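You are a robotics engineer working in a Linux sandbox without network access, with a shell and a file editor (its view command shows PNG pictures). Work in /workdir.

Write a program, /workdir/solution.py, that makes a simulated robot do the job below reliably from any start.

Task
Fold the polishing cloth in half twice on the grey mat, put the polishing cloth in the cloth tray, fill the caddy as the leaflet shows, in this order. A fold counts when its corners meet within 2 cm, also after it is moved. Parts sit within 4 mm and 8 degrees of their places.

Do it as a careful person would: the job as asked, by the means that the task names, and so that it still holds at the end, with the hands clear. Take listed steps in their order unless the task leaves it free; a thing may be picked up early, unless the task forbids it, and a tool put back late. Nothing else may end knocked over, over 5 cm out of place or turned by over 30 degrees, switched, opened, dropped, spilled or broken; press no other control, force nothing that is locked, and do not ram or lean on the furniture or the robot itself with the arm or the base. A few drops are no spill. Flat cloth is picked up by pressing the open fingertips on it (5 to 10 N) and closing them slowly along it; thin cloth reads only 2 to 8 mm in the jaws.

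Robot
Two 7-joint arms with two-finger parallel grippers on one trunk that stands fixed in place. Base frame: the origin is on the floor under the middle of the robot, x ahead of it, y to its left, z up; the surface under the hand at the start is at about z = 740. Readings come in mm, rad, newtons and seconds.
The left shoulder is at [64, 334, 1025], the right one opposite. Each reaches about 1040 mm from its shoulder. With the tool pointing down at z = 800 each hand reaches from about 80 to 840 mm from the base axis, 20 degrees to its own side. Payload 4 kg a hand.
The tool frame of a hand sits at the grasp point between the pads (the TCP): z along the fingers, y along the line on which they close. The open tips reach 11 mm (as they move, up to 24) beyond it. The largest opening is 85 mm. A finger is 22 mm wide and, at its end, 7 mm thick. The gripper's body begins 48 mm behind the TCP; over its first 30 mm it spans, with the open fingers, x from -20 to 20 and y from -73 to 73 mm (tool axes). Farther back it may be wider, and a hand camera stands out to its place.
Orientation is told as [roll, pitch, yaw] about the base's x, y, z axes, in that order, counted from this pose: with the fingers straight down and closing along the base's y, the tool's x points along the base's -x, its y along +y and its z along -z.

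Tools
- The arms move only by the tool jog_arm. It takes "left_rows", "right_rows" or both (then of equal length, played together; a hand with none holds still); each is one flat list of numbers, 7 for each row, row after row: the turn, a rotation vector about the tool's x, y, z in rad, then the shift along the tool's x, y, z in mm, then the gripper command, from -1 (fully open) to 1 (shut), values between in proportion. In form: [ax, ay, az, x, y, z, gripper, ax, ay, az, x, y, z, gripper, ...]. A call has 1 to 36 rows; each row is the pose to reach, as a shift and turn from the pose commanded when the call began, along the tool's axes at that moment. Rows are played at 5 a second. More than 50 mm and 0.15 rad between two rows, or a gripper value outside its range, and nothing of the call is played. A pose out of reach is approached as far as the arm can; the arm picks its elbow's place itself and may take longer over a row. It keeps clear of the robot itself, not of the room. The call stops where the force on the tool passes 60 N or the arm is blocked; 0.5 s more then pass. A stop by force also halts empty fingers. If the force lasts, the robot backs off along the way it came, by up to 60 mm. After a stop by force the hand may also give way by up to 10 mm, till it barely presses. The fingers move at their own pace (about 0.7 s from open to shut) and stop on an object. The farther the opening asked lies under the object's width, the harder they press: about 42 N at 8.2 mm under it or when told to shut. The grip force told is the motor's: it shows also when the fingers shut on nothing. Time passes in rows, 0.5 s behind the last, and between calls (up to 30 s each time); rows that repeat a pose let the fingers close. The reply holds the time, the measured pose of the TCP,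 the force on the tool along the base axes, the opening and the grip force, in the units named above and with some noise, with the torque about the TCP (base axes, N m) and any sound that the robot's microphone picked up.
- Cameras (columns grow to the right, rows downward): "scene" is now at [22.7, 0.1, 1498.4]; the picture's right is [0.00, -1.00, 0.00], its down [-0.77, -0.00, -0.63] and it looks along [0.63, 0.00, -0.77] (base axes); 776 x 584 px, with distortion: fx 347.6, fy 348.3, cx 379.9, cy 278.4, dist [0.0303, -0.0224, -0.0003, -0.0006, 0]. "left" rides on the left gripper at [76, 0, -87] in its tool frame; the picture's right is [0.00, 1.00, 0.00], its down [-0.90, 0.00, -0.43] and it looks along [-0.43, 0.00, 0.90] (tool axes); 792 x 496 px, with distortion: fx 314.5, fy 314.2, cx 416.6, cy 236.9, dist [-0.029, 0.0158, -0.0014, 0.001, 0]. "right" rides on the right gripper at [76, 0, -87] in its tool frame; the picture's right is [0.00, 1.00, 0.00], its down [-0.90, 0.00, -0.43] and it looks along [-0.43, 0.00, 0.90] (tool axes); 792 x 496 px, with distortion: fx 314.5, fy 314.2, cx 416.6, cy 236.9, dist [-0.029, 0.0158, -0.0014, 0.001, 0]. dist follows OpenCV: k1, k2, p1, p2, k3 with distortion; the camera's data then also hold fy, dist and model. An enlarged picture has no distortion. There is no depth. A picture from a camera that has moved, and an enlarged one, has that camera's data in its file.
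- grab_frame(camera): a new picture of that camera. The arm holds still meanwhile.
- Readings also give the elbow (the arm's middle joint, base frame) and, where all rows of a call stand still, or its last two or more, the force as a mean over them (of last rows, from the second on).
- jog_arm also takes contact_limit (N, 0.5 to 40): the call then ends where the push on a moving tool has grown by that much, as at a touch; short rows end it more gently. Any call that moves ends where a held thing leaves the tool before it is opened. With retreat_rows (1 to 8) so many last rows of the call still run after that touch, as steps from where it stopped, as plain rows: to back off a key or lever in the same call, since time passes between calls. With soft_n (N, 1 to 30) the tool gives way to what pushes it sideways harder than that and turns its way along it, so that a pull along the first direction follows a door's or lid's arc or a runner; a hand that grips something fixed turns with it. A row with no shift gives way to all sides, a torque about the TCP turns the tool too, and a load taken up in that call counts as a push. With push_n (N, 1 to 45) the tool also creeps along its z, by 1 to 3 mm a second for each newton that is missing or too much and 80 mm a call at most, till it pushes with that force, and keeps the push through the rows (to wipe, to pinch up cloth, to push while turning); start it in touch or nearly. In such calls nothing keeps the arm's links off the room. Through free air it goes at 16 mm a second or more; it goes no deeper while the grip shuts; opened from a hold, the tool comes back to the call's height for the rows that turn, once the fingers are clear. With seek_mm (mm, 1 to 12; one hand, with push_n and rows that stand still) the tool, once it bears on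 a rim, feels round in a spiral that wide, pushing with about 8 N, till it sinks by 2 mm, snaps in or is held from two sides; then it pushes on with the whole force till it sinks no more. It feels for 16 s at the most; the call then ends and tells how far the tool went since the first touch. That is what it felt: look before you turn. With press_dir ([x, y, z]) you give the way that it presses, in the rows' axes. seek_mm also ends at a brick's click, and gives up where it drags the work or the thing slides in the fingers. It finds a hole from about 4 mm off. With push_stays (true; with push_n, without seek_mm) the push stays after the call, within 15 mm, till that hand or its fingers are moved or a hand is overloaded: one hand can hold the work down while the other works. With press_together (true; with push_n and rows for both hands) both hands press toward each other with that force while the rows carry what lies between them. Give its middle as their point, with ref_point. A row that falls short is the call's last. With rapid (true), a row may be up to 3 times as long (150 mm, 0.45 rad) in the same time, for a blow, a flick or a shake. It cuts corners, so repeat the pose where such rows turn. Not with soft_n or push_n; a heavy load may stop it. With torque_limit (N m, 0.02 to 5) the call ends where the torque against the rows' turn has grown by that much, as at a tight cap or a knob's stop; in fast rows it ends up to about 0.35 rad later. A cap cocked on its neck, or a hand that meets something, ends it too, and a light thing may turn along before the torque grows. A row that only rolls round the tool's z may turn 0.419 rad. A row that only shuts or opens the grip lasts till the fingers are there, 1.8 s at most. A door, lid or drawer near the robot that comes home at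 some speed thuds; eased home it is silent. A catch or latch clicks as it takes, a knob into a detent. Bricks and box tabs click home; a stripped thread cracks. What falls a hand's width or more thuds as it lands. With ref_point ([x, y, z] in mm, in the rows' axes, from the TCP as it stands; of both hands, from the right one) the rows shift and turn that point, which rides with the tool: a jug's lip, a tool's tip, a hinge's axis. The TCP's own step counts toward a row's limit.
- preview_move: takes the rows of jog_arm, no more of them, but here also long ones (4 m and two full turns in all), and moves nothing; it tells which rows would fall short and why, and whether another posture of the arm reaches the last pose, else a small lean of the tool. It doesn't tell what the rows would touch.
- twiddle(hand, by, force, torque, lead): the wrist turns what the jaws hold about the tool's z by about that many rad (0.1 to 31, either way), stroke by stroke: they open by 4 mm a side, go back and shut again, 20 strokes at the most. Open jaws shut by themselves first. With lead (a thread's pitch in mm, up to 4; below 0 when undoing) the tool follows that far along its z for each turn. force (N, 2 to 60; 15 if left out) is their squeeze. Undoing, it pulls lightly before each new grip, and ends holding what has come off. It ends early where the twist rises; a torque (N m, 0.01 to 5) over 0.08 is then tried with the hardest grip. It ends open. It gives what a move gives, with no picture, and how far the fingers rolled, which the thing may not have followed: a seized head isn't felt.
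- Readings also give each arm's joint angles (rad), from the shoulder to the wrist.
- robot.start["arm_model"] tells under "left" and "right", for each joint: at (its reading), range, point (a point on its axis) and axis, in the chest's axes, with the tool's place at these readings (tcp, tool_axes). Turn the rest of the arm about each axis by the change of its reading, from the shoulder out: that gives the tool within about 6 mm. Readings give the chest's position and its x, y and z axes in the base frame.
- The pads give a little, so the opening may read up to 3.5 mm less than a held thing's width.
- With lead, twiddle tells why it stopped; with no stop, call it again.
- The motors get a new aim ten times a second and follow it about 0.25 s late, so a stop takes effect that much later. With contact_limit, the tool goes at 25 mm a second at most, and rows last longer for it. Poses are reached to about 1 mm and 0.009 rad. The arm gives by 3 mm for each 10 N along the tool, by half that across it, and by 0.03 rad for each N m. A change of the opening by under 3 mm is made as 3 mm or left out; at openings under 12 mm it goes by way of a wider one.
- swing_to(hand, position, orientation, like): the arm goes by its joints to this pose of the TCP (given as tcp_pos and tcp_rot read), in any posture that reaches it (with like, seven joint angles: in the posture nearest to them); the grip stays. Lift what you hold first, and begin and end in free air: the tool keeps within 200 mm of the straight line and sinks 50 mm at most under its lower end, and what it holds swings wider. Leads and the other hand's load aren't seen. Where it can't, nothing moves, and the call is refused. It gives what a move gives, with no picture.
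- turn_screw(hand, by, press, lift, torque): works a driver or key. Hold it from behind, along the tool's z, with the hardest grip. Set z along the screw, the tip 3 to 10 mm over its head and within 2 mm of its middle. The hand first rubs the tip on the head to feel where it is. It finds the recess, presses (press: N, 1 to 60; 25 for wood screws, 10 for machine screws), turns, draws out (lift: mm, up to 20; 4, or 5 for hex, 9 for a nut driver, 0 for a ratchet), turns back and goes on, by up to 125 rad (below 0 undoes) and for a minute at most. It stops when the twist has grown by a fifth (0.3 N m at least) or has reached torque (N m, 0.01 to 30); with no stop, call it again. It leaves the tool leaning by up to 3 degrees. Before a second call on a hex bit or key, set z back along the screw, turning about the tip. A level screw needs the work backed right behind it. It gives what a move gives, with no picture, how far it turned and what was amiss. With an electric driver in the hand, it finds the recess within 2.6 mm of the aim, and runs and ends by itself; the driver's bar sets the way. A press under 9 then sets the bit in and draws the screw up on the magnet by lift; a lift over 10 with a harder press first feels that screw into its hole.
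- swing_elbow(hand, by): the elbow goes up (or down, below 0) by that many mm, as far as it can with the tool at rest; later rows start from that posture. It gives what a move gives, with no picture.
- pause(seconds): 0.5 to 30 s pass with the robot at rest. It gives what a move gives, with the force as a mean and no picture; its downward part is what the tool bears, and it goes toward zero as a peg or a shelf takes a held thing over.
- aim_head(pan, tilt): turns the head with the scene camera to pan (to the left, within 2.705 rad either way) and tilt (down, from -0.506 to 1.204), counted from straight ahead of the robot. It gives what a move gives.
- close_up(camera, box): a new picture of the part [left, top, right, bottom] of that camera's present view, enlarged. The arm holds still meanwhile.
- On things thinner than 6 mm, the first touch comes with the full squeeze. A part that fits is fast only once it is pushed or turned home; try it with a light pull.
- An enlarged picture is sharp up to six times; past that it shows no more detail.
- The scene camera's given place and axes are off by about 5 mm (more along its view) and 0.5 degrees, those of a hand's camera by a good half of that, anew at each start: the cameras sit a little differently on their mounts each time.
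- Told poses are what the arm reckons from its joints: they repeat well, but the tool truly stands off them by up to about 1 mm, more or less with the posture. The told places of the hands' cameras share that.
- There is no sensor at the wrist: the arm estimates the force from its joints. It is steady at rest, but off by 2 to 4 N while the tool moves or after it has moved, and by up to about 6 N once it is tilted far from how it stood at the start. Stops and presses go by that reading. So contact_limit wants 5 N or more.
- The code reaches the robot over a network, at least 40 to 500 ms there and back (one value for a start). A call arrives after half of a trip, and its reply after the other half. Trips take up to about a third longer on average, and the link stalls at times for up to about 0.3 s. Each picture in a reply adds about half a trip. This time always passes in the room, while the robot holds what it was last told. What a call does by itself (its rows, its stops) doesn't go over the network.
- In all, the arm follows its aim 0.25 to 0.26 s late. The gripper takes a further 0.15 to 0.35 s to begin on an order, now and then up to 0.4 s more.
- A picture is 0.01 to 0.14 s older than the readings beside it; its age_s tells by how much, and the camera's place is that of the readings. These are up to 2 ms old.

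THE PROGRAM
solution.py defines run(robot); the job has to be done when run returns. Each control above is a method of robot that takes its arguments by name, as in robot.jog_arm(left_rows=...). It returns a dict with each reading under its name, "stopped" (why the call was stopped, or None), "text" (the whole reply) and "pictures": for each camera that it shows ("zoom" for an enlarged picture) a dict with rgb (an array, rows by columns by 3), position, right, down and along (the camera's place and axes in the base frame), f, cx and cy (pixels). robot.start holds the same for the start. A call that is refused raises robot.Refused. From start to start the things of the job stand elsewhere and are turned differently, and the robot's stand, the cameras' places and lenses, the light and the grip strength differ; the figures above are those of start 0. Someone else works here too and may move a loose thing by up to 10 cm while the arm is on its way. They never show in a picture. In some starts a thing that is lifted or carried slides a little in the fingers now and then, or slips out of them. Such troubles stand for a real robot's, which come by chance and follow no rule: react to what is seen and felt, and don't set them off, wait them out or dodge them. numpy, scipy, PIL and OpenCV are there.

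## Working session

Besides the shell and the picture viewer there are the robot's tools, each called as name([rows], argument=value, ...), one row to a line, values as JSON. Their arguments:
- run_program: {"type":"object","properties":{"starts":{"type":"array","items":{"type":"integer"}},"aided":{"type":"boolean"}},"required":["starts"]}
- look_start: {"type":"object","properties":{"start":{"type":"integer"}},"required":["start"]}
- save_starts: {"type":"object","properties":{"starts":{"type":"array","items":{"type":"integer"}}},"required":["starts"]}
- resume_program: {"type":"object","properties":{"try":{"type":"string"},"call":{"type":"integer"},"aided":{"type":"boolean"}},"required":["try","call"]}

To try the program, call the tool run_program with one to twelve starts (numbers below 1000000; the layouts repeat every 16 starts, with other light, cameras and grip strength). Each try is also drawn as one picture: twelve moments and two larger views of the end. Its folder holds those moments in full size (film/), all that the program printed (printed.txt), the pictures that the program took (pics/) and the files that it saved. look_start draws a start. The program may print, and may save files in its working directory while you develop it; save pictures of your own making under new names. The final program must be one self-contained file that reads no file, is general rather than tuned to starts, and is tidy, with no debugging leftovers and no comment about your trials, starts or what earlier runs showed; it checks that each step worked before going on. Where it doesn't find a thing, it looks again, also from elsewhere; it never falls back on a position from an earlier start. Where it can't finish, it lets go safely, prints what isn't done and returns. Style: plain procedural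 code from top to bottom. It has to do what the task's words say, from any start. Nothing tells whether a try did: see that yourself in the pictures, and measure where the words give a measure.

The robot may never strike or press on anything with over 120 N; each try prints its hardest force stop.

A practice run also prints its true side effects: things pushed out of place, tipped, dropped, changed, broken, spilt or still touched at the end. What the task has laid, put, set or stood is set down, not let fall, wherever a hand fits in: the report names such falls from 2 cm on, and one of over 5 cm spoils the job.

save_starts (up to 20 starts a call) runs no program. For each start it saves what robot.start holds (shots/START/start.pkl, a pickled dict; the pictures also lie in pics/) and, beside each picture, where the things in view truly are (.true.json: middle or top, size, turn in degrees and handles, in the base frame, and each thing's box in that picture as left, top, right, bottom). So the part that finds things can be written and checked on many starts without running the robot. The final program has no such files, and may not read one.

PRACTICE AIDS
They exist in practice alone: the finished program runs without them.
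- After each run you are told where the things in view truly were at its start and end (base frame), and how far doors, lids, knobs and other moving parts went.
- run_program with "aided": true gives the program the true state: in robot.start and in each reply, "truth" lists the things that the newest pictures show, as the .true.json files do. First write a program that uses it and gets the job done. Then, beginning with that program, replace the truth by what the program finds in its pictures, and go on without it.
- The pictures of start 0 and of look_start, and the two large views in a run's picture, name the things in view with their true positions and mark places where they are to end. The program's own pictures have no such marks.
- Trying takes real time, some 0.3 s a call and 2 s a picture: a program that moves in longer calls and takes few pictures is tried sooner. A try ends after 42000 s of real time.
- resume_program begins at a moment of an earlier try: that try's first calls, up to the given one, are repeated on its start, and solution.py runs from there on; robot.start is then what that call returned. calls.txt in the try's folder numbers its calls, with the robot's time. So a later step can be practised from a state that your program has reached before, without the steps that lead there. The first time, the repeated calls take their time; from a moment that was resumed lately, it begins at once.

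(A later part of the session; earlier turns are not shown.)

```bash
cd /workdir && cat src/g_cloth.py
```

```text
# ---------------------------------------------------------------- room for the cloth

def spot(ahead, left, up=0.0):
    """A place counted from where the middle of the cloth's near edge is to lie."""
    return state["origin"] + vec(ahead, left, up)


def intrusion(spheres, depth, half_width):
    """How far these balls reach into a patch of the folding area."""
    ahead, left, _ = (spheres[:, :3] - state["origin"]).T
    return np.max(np.minimum(depth - ahead, left + half_width) + spheres[:, 3])


def in_the_way(name, foot, axis, half_width):
    """Whether a part lies in the folding area, or stands where the hand over it would knock it."""
    return intrusion(part_spheres(name, foot, axis), 370, 255 if axis[2] > 0.9 else half_width) > 0


def off_rim(p):
    """How far a place is outside the tray's rim; below zero inside it."""
    return np.abs(level(p - state["tray"]) @ spin(Z, state["tray turn"])).max() - TRAY[0] / 2


def ground(p):
    """The point of the mat, or of the tray's bottom, under a place."""
    return level(p, TABLE + 4 * (off_rim(p) < 0))


def find_tray_again():
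    tray = find_tray(look("scene", state["tray"], 330))
    need(tray is not None, "the tray is not to be seen")
    state["tray"], state["tray turn"] = tray


def move_away(name, room, half_width):
    """Set a part down outside the folding area, with that much room round it."""
    standing = state["parts"][name][1][2] > 0.9 or name != "lens brush"
    goals = [place for p in free_spots(name, lambda p: p[1] < spot(0, -200)[1])
             for place in ([(p, Z)] if standing else [lying(name, *p[:2], turn) for turn in (np.pi, -np.pi / 2)])]
    others = obstacles(name)
    goals = [(foot, axis) for foot, axis in goals if on_mat(foot, 15) and on_mat(foot + 125 * axis, 15)
             and not in_the_way(name, foot, axis, half_width) and distance(part_spheres(name, foot, axis), others) > room]
    _, goal = best_goal(name, goals[:12])
    need(goal, f"there is no place to put the {name}")
    shift_part(name, *goal)


def make_room(half_width):
    """Choose the folding area, to the right of the tray, and move out of it whatever is in the way."""
    for _ in range(8):
        survey()
        find_tray_again()
        edge = state["tray"][1] - TRAY[0] / 2 * (1 + abs(np.sin(state["tray turn"])))
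        state["origin"] = vec(np.clip(395, state["front"] + 55, state["front"] + 120), min(edge - 207, state["wall"] + 530), TABLE)
        name = next((name for name, place in state["parts"].items() if in_the_way(name, *place, half_width)), None)
        middle, angle = state["caddy"]
        caddy = caddy_spheres(middle, angle)
        blocks = intrusion(caddy, 150, 160) > 0
        shifts = sorted((vec(x, -y, 0) for x in range(0, 200, 10) for y in range(0, 160, 10)), key=norm)
        shifts = [shift for patch in [(200, 197)] + [(162, 172)] * bool(blocks) for shift in shifts if intrusion(caddy + [*shift, 0], *patch) < 0]
        if intrusion(caddy, 190, 185) > 0 and shift_caddy(shifts):
            continue
        if name:
            move_away(name, 15, half_width)
        elif blocks and state["parts"]:
            name = min(state["parts"], key=lambda name: distance(part_spheres(name, *state["parts"][name]), caddy))
            move_away(name, 60, half_width)
        else:
            return


def return_caddy():
    """Carry the caddy back if it had to make way for the cloth."""
    for _ in range(3):
        if norm(state["caddy shift"]) > 20:
            survey()
            shift_caddy([-share * state["caddy shift"] for share in (1, 0.8, 0.6)])


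# ---------------------------------------------------------------- seeing the cloth

def cloth_outline(centre, radius):
    """The outline of the cloth as the head sees it against the mat, with a point for each mm or so."""
    view = look("scene", centre, radius)
    cells = grid(state["front"] + np.arange(-2, 520), state["wall"] + np.arange(40, MAT[1] + 40), TABLE + 2)
    yellow = np.pad(evidence(view, "yellow")[1:-1, 1:-1], 1, constant_values=-1)
    if "lens brush" in state["parts"]:
        foot, axis = state["parts"]["lens brush"]
        handle = project(view, foot + rings([(-4, 12), (90, 12)]) @ axes_along(axis).T)
        cv2.fillConvexPoly(yellow, cv2.convexHull(handle.astype(np.int32)), -1)
    mask = cv2.morphologyEx((sample(view, yellow, cells) > 0).astype(np.uint8), cv2.MORPH_CLOSE, np.ones((3, 3)))
    contours = [c for c in cv2.findContours(mask, cv2.RETR_EXTERNAL, cv2.CHAIN_APPROX_NONE)[0] if cv2.contourArea(c) > 3000]
    need(contours, "the cloth is not to be seen")
    columns, rows = max(contours, key=cv2.contourArea)[:, 0].T
    note('truth', true_corners() - state['origin'] if TRUTH else 0) #dbg
    return level(cells[0, 0], TABLE) + np.column_stack([rows, columns, 0 * rows])


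def tip_toward(outline, way):
    """The cloth's farthest point that way, and the way into the cloth from there."""
    points = np.roll(outline, -np.argmax(outline @ way), axis=0)
    inward = unit(unit(points[35:70].mean(axis=0) - points[0]) + unit(points[-70:-35].mean(axis=0) - points[0]) - 0.3 * unit(way))
    return points[0], inward


def corner_toward(outline, way):
    """The cloth's corner that way, and how far in mm it is from a flat, square one."""
    points = np.roll(outline, -np.argmax(outline @ way), axis=0)[:, :2].astype(np.float32)
    lines = [cv2.fitLine(side, cv2.DIST_HUBER, 0, 0.01, 0.01)[:, 0] for side in (points[18:85], points[-85:-18])]
    normals = np.array([(line[1], -line[0]) for line in lines])
    meeting = np.linalg.lstsq(normals, [normal @ line[2:] for normal, line in zip(normals, lines)], rcond=None)[0]
    gaps = np.linalg.norm(points - meeting, axis=1)
    return level(points[gaps.argmin()], TABLE), gaps.min() + 25 * abs(normals[0] @ normals[1])


def near_edge(outline):
    """The cloth's near corners by hand, the ways along that edge (leftward) and off it, and the worst flaw in mm."""
    found = {hand: corner_toward(outline, SIDE[hand] * Y - X) for hand in HANDS}
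    corners = {hand: found[hand][0] for hand in HANDS}
    along = unit(corners["left"] - corners["right"])
    flaws = [flaw for _, flaw in found.values()] + [abs(norm(corners["left"] - corners["right"]) - CLOTH) / 2]
    note('edge', *[c - state['origin'] for c in corners.values()], np.array(flaws)) #dbg
    return corners, along, np.cross(along, Z), max(flaws)


def edge_scores(shade, on_cloth, faint):
    """For each cell, how well a layer's edge runs from there to the last column, with no other edge in the rows beyond it."""
    along, across = np.meshgrid(np.arange(-6, 7), np.arange(-6, 7))
    steps = []
    for slope in (0, -0.4, 0.4, -0.8, 0.8):
        u, w = np.array([across - slope * along, along + slope * across]) / np.hypot(1, slope)
        kernel = u * (np.exp(-u ** 2) - 0.085 * np.exp(-u ** 2 / 6)) * np.exp(-w ** 2 / 12)
        step = cv2.filter2D(shade, -1, 2 * kernel / np.abs(kernel).sum())
        steps.append(np.maximum(step, -0.4 * step) * (1 - 0.3 * abs(slope)))
    edge = np.clip((np.max(steps, axis=0) - faint) / (2 * faint), 0, 1) * on_cloth
    beyond = np.maximum.accumulate((edge * (np.argmax(steps, axis=0) < 3))[::-1])[::-1]
    scores = edge - 0.3 - 0.8 * np.pad(beyond[6:], ((0, 6), (0, 0)))
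    for column in range(scores.shape[1] - 2, -1, -1):
        scores[:, column] += np.maximum(scores[:, column + 1], ndimage.maximum_filter1d(scores[:, column + 1], 3) - 0.22)
    return scores


def corner_cells(corner, side, height):
    """Points half a mm apart round a near corner; rows and columns both run into the cloth."""
    inside = np.arange(-40, 68, 0.5)
    return corner + grid(inside, -side * inside, height)


def is_cloth(view, cells):
    return sample(view, ((np.abs(view["hue"] - 48) < 20) & (view["saturation"] > 0.17)).astype(np.float32), cells) > 0.5


def top_corner(views, corner, side, layers):
    """Where the two edges of the top layer meet, as a steep and a flat view agree on it.

    A curled corner looks blunt; its tip lies midway between the two shoulders.
    """
    cells, rises = corner_cells(corner, side, 3 * layers - 1), np.arange(-4, 6 * layers - 3)
    scores = np.zeros(cells.shape[:2]) - np.abs(rises - 2)[:, None, None]
    for view, faint, weight in zip(views, (0.015, 0.025), (0.6, 1)):
        cloth, pixels = is_cloth(view, cells), project(view, cells)
        need(cloth.mean() > 0.1, "the cloth's corner is not to be seen")
        shade = sample(view, np.log(cv2.GaussianBlur(view["rgb"][..., :2].mean(axis=2, dtype=np.float32), (0, 0), 0.7) + 6), cells)
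        shade = np.where(cloth, shade, np.minimum(shade, np.median(shade[cloth]) - 0.5))
        shown = ndimage.maximum_filter(cloth, 3) & np.all((pixels > 2) & (pixels + 3 < view["rgb"].shape[1::-1]), axis=-1)
        wedge = np.where(shown, edge_scores(shade, shown, faint) + edge_scores(shade.T, shown.T, faint).T, -500)
        sight = cells[108, 108] - view["place"]
        parallax = 2 * sight[:2] * (1, -side) / sight[2]
        scores += [weight * ndimage.shift(ndimage.maximum_filter(wedge, 3), rise * parallax, order=0, cval=-500) for rise in rises]
    rise, row, column = np.unravel_index(np.argmax(scores), scores.shape)
    rows, columns = np.indices(cells.shape[:2])
    nearby = np.where(np.hypot(rows - row, columns - column) < 50, scores.max(axis=0) + 0.3 * (rows + columns), -np.inf)
    shoulders = [np.argmax(nearby + bias * (rows - columns)) for bias in (0.7, -0.7)]
    return cells.reshape(-1, 3)[shoulders].mean(axis=0) + rises[rise] * Z


def lowest_corner(view, corner, side, top):
    """The corner that shows from under the top one near where it is expected; if none does, it lies hidden."""
    cells, inward = corner_cells(corner, side, 1.5), vec(1, -side, 0)
    cloth = ndimage.binary_opening(is_cloth(view, cells), np.ones((3, 3)))
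    labels = ndimage.label(cloth)[0]
    cloth = labels == np.argmax(np.bincount(labels[cloth], minlength=1))
    points = cells[cloth & (cv2.GaussianBlur(cloth.astype(np.float32), (0, 0), 5) < 0.4)]
    covered = unproject(view, project(view, top), corner[2] + 1.5)
    points = points[(np.linalg.norm(points - corner, axis=1) < 22) & (np.linalg.norm(points - covered, axis=1) > 5)]
    if len(points):
        return ground(points[np.argmin(points @ inward)] - 1.5 * inward)
    return corner + inward * np.maximum(inward * (top - corner), 0)


def has_flap(corner):
    """Whether an edge runs across the folded cloth whose near right corner lies there."""
    view, cells = look("scene", corner + vec(80, 80, 0), 130), corner + grid(np.arange(-15, 180), np.arange(-15, 180), 6)
    inner = ndimage.binary_erosion(ndimage.binary_fill_holes(is_cloth(view, cells)), iterations=38)
    steps = ndimage.gaussian_gradient_magnitude(sample(view, np.log(view["value"]), cells), 1)
    note('flap', int(np.sum(steps[inner] > 0.03))) #dbg
    return np.sum(steps[inner] > 0.03) > 300


# ---------------------------------------------------------------- handling the cloth

def slant(hand, inward, forward=0.0):
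    """The tool closing along x, with its camera outward and its fingers pointing inward and forward."""
    return pointed(pointed(upright(SIDE[hand] * Y), -SIDE[hand] * Y, inward), X, forward)


def closing_along(hand, way):
    """The tool straight down and closing that way, with its camera outward or away from the robot."""
    side = np.cross(Z, way)
    return upright(side * np.sign(side @ (X + 1.5 * SIDE[hand] * Y)))


def within_reach(hand, place):
    return norm(level(place - SHOULDER[hand])) < 735


def step_aside(*hands):
    """Take the hands up and out to their own sides."""
    ways = {}
    for hand in hands:
        p = state["aim"][hand][0]
        ways[hand] = [(level(p, max(p[2], 860)),), (spot(20, SIDE[hand] * 300, 190), upright(X), 30)]
    need(move(ways, step=48), "a hand was stopped on its way")


def kept_clear(p, R):
    """The waypoint that has the shut fingertips at p, with the tool set more upright if it would touch something."""
    def room(waypoint):
        own = hand_spheres(0)
        own[:, :3] = waypoint[0] + own[:, :3] @ waypoint[1].T
        return min(distance(own[8:], obstacles()), 12)

    lean = np.cross(R[:, 2], -Z)
    return max((tips_at(p, spin(lean, share * np.arcsin(norm(lean))) @ R) for share in (0, 0.25, 0.5, 0.75, 1)), key=room)


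def sweep(grips, layers, tilt):
    """Pin the cloth with one finger and sweep its edge against that finger with the other, which is tilted down a little."""
    press = 2 + 0.8 * (layers > 1)
    above, down, shut = {}, {}, {}
    for hand, (edge, inward, bite) in grips.items():
        R, gap = closing_along(hand, inward), bite + 10 + 2 * layers
        stretch = level(edge + bite * inward - SHOULDER[hand])
        lean = np.clip((norm(stretch) - 705) / 250, 0.15 * (OTHER[hand] in state["pinching"] and R[0, 0] > 0.95), 0.2)
        R = pointed(pointed(R, inward, tilt), R[:, 0], lean * np.sign(stretch @ R[:, 0]))

        def at(opening, height=0):
            up = height - press + 10 * lean + (opening / 2 + 7) * tilt
            return tips_at(ground(edge) + (bite - opening / 2) * inward + up * Z, R, opening)
        above[hand], down[hand] = [at(gap, 100)] * bool(norm(tips(hand) - edge) > 60) + [at(gap, 26)], at(gap)
        shut[hand] = [at(opening) for opening in np.linspace(gap, 0, 7)[1:]]
    need(move(above, step=48), "a hand was stopped on its way to the cloth")
    move(down, step=6, hold=1, contact_limit=22)
    need(all(tips(hand)[2] < ground(tips(hand))[2] + 14 for hand in grips), "a finger met something on its way to the cloth")
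    note('F', *[state['now'][hand + '_wrist_force'][2] for hand in grips]) #dbg
    move(shut, hold=2)
    note('W', layers, *[width(hand) for hand in grips]) #dbg
    state["pinching"].update({hand: bite for hand, (_, _, bite) in grips.items()})


def pinch(grips, layers=1, wad=OPEN):
    """Take hold of the cloth; a grip is a point of its edge, the way into it and how far in to pin it.

    A hand that gets too little tries again with more tilt; one that gets a wad, which lets layers slip, bites less.
    """
    tilt = 0.012 if layers == 1 else 0.07
    need(layers > 1 or all(clear_of_rim(edge, inward) for edge, inward, _ in grips.values()), "the cloth lies against the tray")
    for more, least, most in ((0, 1.35, wad), (0.02, 1.35, wad), (0.035, 0.9, OPEN)):
        sweep(grips, layers, tilt + more)
        grips = {hand: (edge, inward, bite + (3 if width(hand) < least else -3))
                 for hand, (edge, inward, bite) in grips.items() if not least <= width(hand) <= most}
        if not grips:
            return
        move({hand: [(state["aim"][hand][0] + 3 * Z, None, 24), (state["aim"][hand][0] + 20 * Z,)] for hand in grips}, step=10)
    raise Failed("the fingers can't get hold of the cloth")


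def release(*hands):
    """Open the fingers a little and draw them up without dragging the cloth."""
    move({hand: (state["aim"][hand][0] + 3 * Z, None, 24) for hand in hands}, hold=1)
< truncated lines 283-390 >
...d: tip[0] / 4 + 25 * (not can_take(hand, tip, inward)))


def take_any_tip():
    """Pinch a tip of the cloth wherever it has come to lie, then its lowest one with the other hand. Returns the first hand."""
    def cost(tip, inward):
        missed = sum(norm(tip - earlier) < 25 for earlier in state["tips tried"])
        return norm(tip - spot(100, 0)) / 10 + 60 * missed + 200 * (not any(within_reach(hand, tip + 32 * inward) for hand in HANDS))

    for hand in HANDS:
        park(hand)
    tip, inward, _ = best_tip(cloth_outline(spot(150, 60), 420), np.arange(16) * np.pi / 8, cost)
    hand = "left" if tip[1] > 0 else "right"
    state["tips tried"].append(tip)
    step_aside(*HANDS)
    pinch({hand: (tip, inward, 32)})
    carry({hand: [(tips(hand) + 110 * Z, state["aim"][hand][1])]})
    pinch({OTHER[hand]: (*lowest_tip(OTHER[hand], trail(hand))[:2], 32)})
    return hand


def spread():
    """Lay the cloth out flat, whatever state it is in, and keep hold of its far corners. Returns its outline.

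    Whichever way a cloth hangs, its lowest point is a corner. So each hand in turn takes the lowest point,
    till they hold the two ends of one edge.
    """
    if "tips tried" in state:
        hand = take_any_tip()
    else:
        hand, state["tips tried"] = "right", []
        take_near_side()
    by_corner = dict.fromkeys(HANDS, False)
    for rounds in range(9):
        span = hang_taut()
        outline = lay_out(span, drag=30 * (255 < span < 308))
        corners, along, back, flaw = near_edge(outline)
        open_wide = span < 310 and along[1] > 0.9 and flaw < 20
        if 255 < span < 308 and along[1] > 0.9 and flaw < (45 if span > 275 or all(by_corner.values()) else 12):
            if min(corner[0] for corner in corners.values()) < spot(16, 0)[0]:
                outline, open_wide = straighten(span, outline, 11 + max(rounds - 3, 0)), True
                if outline is not None:
                    return outline
        if open_wide:
            carry_abreast(span, [(235, 36, 0.2)])
            release(*HANDS)
            step_aside(*HANDS)
            outline = cloth_outline(spot(110, 0), 230)
            corners, along, back, _ = near_edge(outline)
            grips = {hand: (corners[hand], unit(back - SIDE[hand] * along), 32) for hand in HANDS}
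            flaws = {hand: corner_toward(outline, SIDE[hand] * Y - X)[1] for hand in HANDS}
        else:
            if by_corner[hand] and not can_take(hand, *lowest_tip(hand, outline)[:2]):
                hand = OTHER[hand]
            if span <= 330:
                carry_abreast(span, [(240, 48, 0.6)])
            release(hand)
            if not can_take(hand, *lowest_tip(hand, outline)[:2]):
                outline = trail(OTHER[hand])
            tip, inward, flaw = lowest_tip(hand, outline)
            grips, flaws = {hand: (tip, inward, 32)}, {hand: flaw}
            note('tip', hand, tip - state['origin'], inward, flaws[hand]) #dbg
            hand = OTHER[hand]
        pinch(grips)
        by_corner.update({hand: flaw < 14 and width(hand) < 3.6 for hand, flaw in flaws.items()})
    raise Failed("the cloth won't lie flat")


def fold_once(outline):
    """Bring the far corners, which the hands hold, back onto the near ones. Returns these and the ways along and off their edge."""
    corners, along, back, _ = near_edge(outline)
    tag('flat') #dbg
    span = np.clip(norm(tips("left") - tips("right")), 262, 285)
    middle, ways = (corners["left"] + corners["right"]) / 2 + 2 * along, {}
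    for hand in HANDS:
        inset = state["pinching"][hand] / np.sqrt(2) + 1 + 5 * SIDE[hand]
        R0 = state["aim"][hand][1]
        turn = turn_between(R0, pointed(closing_along(hand, back - SIDE[hand] * along), 0.1 * back - SIDE[hand] * along, 0.25))
        ways[hand] = [(middle + ahead * back + SIDE[hand] * (span / 2 + 5 * share) * along + up * Z, Rotation.from_rotvec(turn * share).as_matrix() @ R0)
                      for ahead, up, share in ((240, 78, 0), (190, 105, 0.1), (140, 110, 0.3), (85, 80, 0.6), (inset + 14, 35, 0.9), (inset, 10, 1))]
    if not succeeds(carry, ways, step=30, hold=1):
        need(all(norm(tips(hand) - way[-1][0]) < 100 for hand, way in ways.items()), "the cloth slipped")
        move({hand: tips_at(*way[-1]) for hand, way in ways.items()}, step=20)
    release(*HANDS)
    return corners, along, back


def finger_way(hand, places, layers, heights):
    """Waypoints for the shut fingertips, straight down, at these heights over that many layers of cloth."""
    R = upright(state["aim"][hand][1][:, 0])
    return [tips_at(ground(place) + (2 * layers + up) * Z, R) for place, up in zip(places, heights)]


def pat(places, layers):
    """Tip over what stands up at the top layer's rim and press it flat; a place is a point of the rim and the way in."""
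    def way(insides, heights):
        return {hand: finger_way(hand, place + np.outer(insides, inward), layers, heights) for hand, (place, inward) in places.items()}

    need(move(way((42, 42), (60, 25)), step=48), "a hand was stopped on its way to the cloth")
    move(way((40, 12, 8, 8), (13, 11, 6, -3.5)), step=10, hold=1)
    note('F', *[state['now'][hand + '_wrist_force'][2] for hand in places]) #dbg
    move(way((8, 8), (15, 50)))


def rub(strokes, layers, press=2.0):
    """Draw the top layer along with the shut fingertips; a stroke is a place and a shift. Short ones are left out."""
    def way(shares, heights):
        return {hand: finger_way(hand, place + np.outer(shares, shift), layers, heights) for hand, (place, shift) in strokes.items()}

    strokes = {hand: stroke for hand, stroke in strokes.items() if norm(stroke[1]) > 3.5}
    if strokes:
        note('rub', *[x for hand, (p, s) in strokes.items() for x in (hand, p - state['origin'], s)]) #dbg
        need(move(way((0, 0), (70, 30)), step=48), "a hand was stopped on its way to the cloth")
        move(way((0, 0, 0, 1), (10, -press, -press, -press)), step=8, hold=1)
        note('F', *[state['now'][hand + '_wrist_force'][2] for hand in strokes]) #dbg
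        move(way((1, 1), (15, 60)), step=45)


def peek(places, layers):
    """Look aslant at near corners of the cloth; a place is a corner and its side. Returns where the top layer's and the lowest lie."""
    views, seen = {hand: [] for hand in places}, {}
    for out, up, tip in ((65, 180, 0), (125, 150, 0.12)):
        ways, centres = {}, {}
        for hand, (corner, side) in places.items():
            outward, centres[hand] = heading(2.1 * side), corner + vec(12, -8 * side, 2 * layers)
            R = pointed(upright(outward), -outward, tip)
            ways[hand] = (centres[hand] + out * outward + up * Z - R @ state["cameras"][hand]["place"], R, OPEN)
        need(move(ways, step=48, hold=1), "a hand was stopped on its way")
        for hand in places:
            views[hand].append(look(hand, centres[hand], 58))
    for hand, (corner, side) in places.items():
        top = top_corner(views[hand], corner, side, layers)
        seen[hand] = ground(top), lowest_corner(views[hand][0], corner, side, top)
        peeked(hand, corner, side, layers, top, seen[hand][1]) #dbg
    return seen


def match_corners(corners, along, back):
    """Rub the top layer till its corners lie on the two below. Returns the lower two."""
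    inward = {hand: unit(back - SIDE[hand] * along) for hand in HANDS}
    pat({hand: (corners[hand], inward[hand]) for hand in HANDS}, 2)
    for tries in range(6):
        seen = peek({hand: (corners[hand], SIDE[hand]) for hand in HANDS}, 2)
        tops, corners = ({hand: seen[hand][layer] for hand in HANDS} for layer in (0, 1))
        errors = {hand: corners[hand] + 3 * inward[hand] - tops[hand] for hand in HANDS}
        note('errors', *errors.values()) #dbg
        need(max(map(norm, errors.values())) < 60, "the first fold is far out")
        left, right = (errors[hand] @ along for hand in HANDS)
        aside, stretch = (left + right) / 2, max(left - right - 8, 0) / 2
        if max(abs(aside), stretch, *(abs(error @ back) for error in errors.values())) < 4.5 + 1.5 * tries:
            return corners
        behind = {hand: max(errors[hand] @ back, 0) * back for hand in HANDS}
        outward = {hand: 1.2 * max(SIDE[hand] * aside + stretch, 0) * SIDE[hand] * along + min(errors[hand] @ back, 0) * back for hand in HANDS}
        rub({hand: (tops[hand] + 110 * back - 22 * SIDE[hand] * along, 1.3 * behind[hand]) for hand in HANDS}, 2)
        rub({hand: (tops[hand] + behind[hand] + 28 * inward[hand], outward[hand]) for hand in HANDS}, 2)
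    raise Failed("the corners of the first fold won't meet")


def fold_again(corners):
    """Take the left end of the doubled cloth with both hands and turn it over onto the right end, like a page."""
    along = unit(corners["left"] - corners["right"])
    back = np.cross(along, Z)
    step_aside(*HANDS)
    outline = cloth_outline(spot(80, 0), 200)

    def rim(end, ahead):
        points = outline[np.abs((outline - corners[end]) @ back - ahead) < 6]
        need(len(points), "the cloth is not where it was")
        return corners[end] + ahead * back + SIDE[end] * np.max(SIDE[end] * (points - corners[end]) @ along) * along

    depth = np.max(((outline - corners["left"]) @ back)[(corners["left"] - outline) @ along < 60], initial=0) - 7
    note('depth', depth) #dbg
    need(130 < depth < 180, "the first fold is not in half")
    places = {"left": depth - 14, "right": 64}
    for hand, ahead in places.items():
        pinch({hand: (rim("left", ahead), -along, 37)}, layers=2, wad=8.5 if hand == "right" else OPEN)
        if hand == "left":
            carry({hand: [(tips(hand) + 14 * Z, pointed(pointed(upright(back), -back, 0.2), -along, 0.9))]})
    ends = {"left": rim("right", places["left"] - 2) + state["pinching"]["left"] * along,
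            "right": corners["right"] + (places["right"] - 4) * back + ((corners["left"] - tips("right")) @ along + 5) * along}
    short = (norm(level(ends["left"] - SHOULDER["left"])) - 690) / 290
    lasts = {"left": pointed(pointed(upright(back), back, np.clip(short / 2, -0.1, 0.2)), -along, max(short + 0.1, 0.54)),
             "right": pointed(pointed(upright(back), back, 0.15 + np.clip(short / 2, 0, 0.15)), along, 0.36)}
    ways = {}
    for hand, end in ends.items():
        start, first = level(tips(hand), TABLE), state["aim"][hand][1]
        turn = turn_between(first, lasts[hand])
        ways[hand] = [(start + share * (end - start) + up * Z, Rotation.from_rotvec(turn * share).as_matrix() @ first)
                      for share, up in ((0.1, 38), (0.3, 74), (0.5, 90), (0.7, 76), (0.88, 45), (1, 17))]
    look("right", tips("right"), 75); tag('gripped') #dbg
    carry({hand: way[:1] for hand, way in ways.items()}, step=30); ways = {hand: way[1:] for hand, way in ways.items()} #dbg
    look("right", tips("right"), 95); look("scene", tips("right"), 110); tag('raised') #dbg
    carry(ways, step=30, hold=1)
    move({hand: (state["aim"][hand][0] + 3 * Z, None, 26) for hand in HANDS}, hold=1)
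    state["pinching"].clear()
    wiped = {hand: state["aim"][hand][0] - 46 * along - 6 * Z for hand in HANDS}
    move({"left": [(wiped["left"],), (wiped["left"] + vec(0, 40, 60),)], "right": [(wiped["right"],), (wiped["right"] + 60 * Z,)]}, step=15)
    step_aside(*HANDS)
    need(not has_flap(corners["right"]), "a layer of the cloth flipped over")
    for ahead in (places["right"], 14):
        pat({"right": (corners["right"] + ahead * back, along)}, 4)
    return along


def match_top_corner(hand, corner, along):
    """Rub the uppermost of the four corners onto the lowest."""
    back = np.cross(along, Z)
    diagonal = unit(along + back)
    for tries in range(6):
        top, lowest = peek({hand: (corner, -1)}, 4)[hand]
        if tries == 0 and off_rim(corner) < 0:
            corner = lowest
        error = corner + 2 * back - along - top
        note('error', error) #dbg
        need(norm(error) < 60, "the second fold is far out")
        if norm(error) < 5 + 1.5 * tries:
            return
        inward, press = max(error @ along, 0) * along + max(error @ back, 0) * back, 2 + 0.6 * tries
        rub({hand: (top + 100 * unit(inward) + 25 * diagonal, 1.2 * inward)}, 4, press)
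        if error @ along < -12:
            rub({hand: (top + 125 * back + 22 * along, (error @ along) * along)}, 4, press)
        rub({hand: (top + inward + 30 * diagonal, 1.15 * (error - inward))}, 4, press)
        pat({hand: (corner, diagonal)}, 4)
    raise Failed("the corners of the second fold won't meet")


def folded_outline():
    """Look at the tray and the cloth with the hands out of the way, and check that the cloth is a square of half its size."""
    step_aside(*HANDS)
    need(move({"left": (spot(-20, 480, 200),)}), "a hand was stopped on its way")
    find_tray_again()
    outline = cloth_outline(spot(80, 130), 280)
    sides = cv2.minAreaRect(outline[:, :2].astype(np.float32))[1]
    note('square', np.array(sides), max(map(off_rim, outline)), min(map(off_rim, outline))) #dbg
    need(all(0.44 < side / CLOTH < 0.62 for side in sides), "the cloth has come unfolded")
    return outline


def draw_into_tray(outline):
    """Take the folded cloth by its last crease and draw it over the rim into the tray."""
    far, near = (corner_toward(outline, Y + side * X)[0] for side in (1, -1))
    crease = outline[np.argmin(np.linalg.norm(outline - (far + near) / 2 + 5 * X, axis=1))]
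    pinch({"left": (crease, np.cross(unit(far - near), Z), 28)}, layers=3)
    left = heading(state["tray turn"] + np.pi / 2)
    R, end = pointed(closing_along("left", left), -left, 0.5), state["tray"] + 67 * left
    way = [tips("left") + vec(20, 10, 30), end - 190 * left + 70 * Z, end - 60 * left + 70 * Z, end + 20 * Z]
    carry({"left": [(p, R) for p in way]}, step=25, hold=1)
    release("left")


def put_in_tray():
    """Move the folded cloth into the tray and see that its corners still meet there."""
    for _ in range(4):
        outline = folded_outline()
        if max(map(off_rim, outline)) < 0:
            match_top_corner("left", ground(corner_toward(outline, -X - Y)[0]), heading(state["tray turn"] + np.pi / 2))
            need(max(map(off_rim, folded_outline())) < 0, "the cloth lies on the tray's rim")
            return
        need(min(map(off_rim, outline)) > 10, "the cloth lies on the tray's rim")
        if not succeeds(draw_into_tray, outline):
            free_hands()
    raise Failed("the cloth won't go into the tray")


def fold_cloth():
    """Spread the cloth, fold it twice and put it in the tray."""
    if not succeeds(attempt, make_room, 215, tries=3):
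        attempt(make_room, 180)
    note('origin', state['origin'], state['front']) #dbg
    corners = match_corners(*fold_once(spread()))
    tag('once') #dbg
    match_top_corner("right", corners["right"], fold_again(corners))
    tag('twice') #dbg
    put_in_tray()
    tag('tray') #dbg
```

```bash
cd /workdir && sed -n 280,392p src/g_cloth.py
```

```text
def release(*hands):
    """Open the fingers a little and draw them up without dragging the cloth."""
    move({hand: (state["aim"][hand][0] + 3 * Z, None, 24) for hand in hands}, hold=1)
    ways = {}
    for hand in hands:
        p, R = state["aim"][hand]
        ways[hand] = [(p + 25 * Z - 8 * level(R[:, 2]), None, 36), (p + 70 * Z - 20 * level(R[:, 2]),)]
        state["pinching"].pop(hand, None)
    move(ways, step=20)


def carry(ways, **options):
    """Move the fingertips that pinch the cloth through these places and rotations."""
    arrived = move({hand: [kept_clear(p, R) for p, R in way] for hand, way in ways.items()}, **options)
    need(all(width(hand) > 0.7 for hand in ways), "the cloth slipped")
    need(arrived or "contact_limit" in options, "a hand was stopped as it carried the cloth")


def carry_abreast(span, way, aside=0.0, **options):
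    """Carry the cloth with the hands side by side; the way is a list of (ahead, up, slant)."""
    carry({hand: [(spot(ahead, aside + SIDE[hand] * span / 2, up), slant(hand, inward, inward / 5 + max(spot(ahead, 0)[0] - 680, 0) / 400))
                  for ahead, up, inward in way] for hand in HANDS}, **options)


def lay_out(span, aside=0.0, drag=0.0):
    """Lay the hanging cloth down away from the robot, so that its lowest part is nearest, and look at it."""
    if span > 330:
        carry_abreast(span, [(-20, 235, 0.5), (40, 175, 0.3), (155, 85, 0.15)], step=30)
        carry_abreast(span - 15, [(190, 62, 0.12)])
    else:
        carry_abreast(span, [(-20 - drag, 298, 0.6), (85 - drag, 205, 0.6), (225 - drag, 80, 0.3), (262, 52, 0.3)], aside, step=30)
    return cloth_outline(spot(110, 0), 230)


def straighten(span, outline, tolerance):
    """Lay the cloth, held by two corners, down anew till its near edge lies straight and centred. Returns its outline or None."""
    aside = 0.0
    for tries in range(3):
        corners, along, _, flaw = near_edge(outline)
        off_centre = (corners["left"] + corners["right"])[1] / 2 - spot(0, 0)[1]
        if flaw < tolerance + 2 * tries and -15 < off_centre < 8 and along[1] > 0.99:
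            return outline
        if tries < 2:
            aside = np.clip(aside - off_centre * (flaw < 16), -40, 40)
            carry_abreast(span, [(105, 260, 0.6), (55, 335, 0.6), (-20, 335, 0.6)], aside, hold=4)
            outline = lay_out(span, aside, 55)
    return None


def take_near_side():
    """Pinch the cloth as it lies: its nearest tip with the right hand, its edge near the leftmost tip with the left."""
    step_aside(*HANDS)
    outline = cloth_outline(spot(150, 40), 400)
    near, inward = tip_toward(outline, -X - 0.5 * Y)
    left = tip_toward(outline, Y)[0]
    along = unit(left - near)
    back = np.cross(along, Z)
    side = outline[np.abs((left - outline) @ along - 55) < 2]
    pinch({"right": (near, inward, 33)})
    carry({"right": [(tips("right") + 8 * Z, pointed(state["aim"]["right"][1], Y - 0.5 * X, 0.3))]})
    pinch({"left": (side[np.argmin(side @ back)], back, 38)})


def hang_taut():
    """Lift the cloth by both grips and draw them apart till it is taut. Returns their distance."""
    span = min(norm(tips("left") - tips("right")), 380)
    carry_abreast(span, [(110, 150, 0.3), (90, 340, 0.6), (-20, 365, 0.6)], hold=1)
    carry_abreast(min(span + 120, 410), [(-20, 365, 0.6)], step=2.2, contact_limit=5)
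    note('taut', span, norm(tips("left") - tips("right")), state['now']['left_wrist_force'], state['now']['right_wrist_force']) #dbg
    span = norm(tips("left") - tips("right")) - 5
    carry_abreast(span, [(-20, 365, 0.6)], hold=4)
    return span


def trail(hand):
    """Let the cloth hang from one hand and lay it down so that its lowest part lies near the other. Returns its outline."""
    step_aside(OTHER[hand])
    carry({hand: [(spot(ahead, SIDE[hand] * out, up), slant(hand, inward, inward / 5))
                  for ahead, out, up, inward in ((150, 110, 220, 0.45), (20, 40, 365, 0.6), (0, 20, 365, 0.6), (0, 20, 365, 0.6),
                                                 (90, 70, 240, 0.6), (230, 170, 55, 0.6))]}, step=30)
    return cloth_outline(spot(110, 0), 230)


def can_take(hand, tip, inward):
    """Whether this hand gets at a tip of the cloth while the other holds its far side."""
    ahead, left, _ = tip - state["origin"]
    return -SIDE[hand] * left < min(120, 150 - 1.2 * ahead) and within_reach(hand, tip + 32 * inward)


def clear_of_rim(edge, inward):
    """Whether the fingers can pinch the cloth's edge here without the tray's rim between or under them."""
    outer, inner = off_rim(edge - 16 * inward), off_rim(edge + 36 * inward)
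    return outer * inner > 0 and min(abs(outer + 2), abs(inner + 2)) > 10


def fingers_fit(tip, inward):
    """Whether the open fingers can come down on either side of this tip of the cloth."""
    outer, inner = tip - 16 * inward, tip + 36 * inward
    fingers = np.array([[*p + up * Z, radius] for p in (outer, inner) for up, radius in ((12, 14), (60, 25), (110, 55))])
    return distance(fingers, obstacles()) > 0 and min(outer[0], inner[0]) > state["front"] + 4 and clear_of_rim(tip, inward)


def best_tip(outline, angles, cost):
    """Of the cloth's tips in these directions, the cheapest that is like a corner. Returns it, the way in and its flaw."""
    options = [(*tip_toward(outline, heading(angle)), corner_toward(outline, heading(angle))[1]) for angle in angles]
    return min(options, key=lambda option: min(option[2], 60) + cost(*option[:2]) + 100 * (not fingers_fit(*option[:2])))


def lowest_tip(hand, outline):
    """The corner that hung lowest and now lies nearest, for this hand to take."""
    return best_tip(outline, np.pi + np.linspace(-0.8, 0.8, 5), lambda tip, inward: tip[0] / 4 + 25 * (not can_take(hand, tip, inward)))
```

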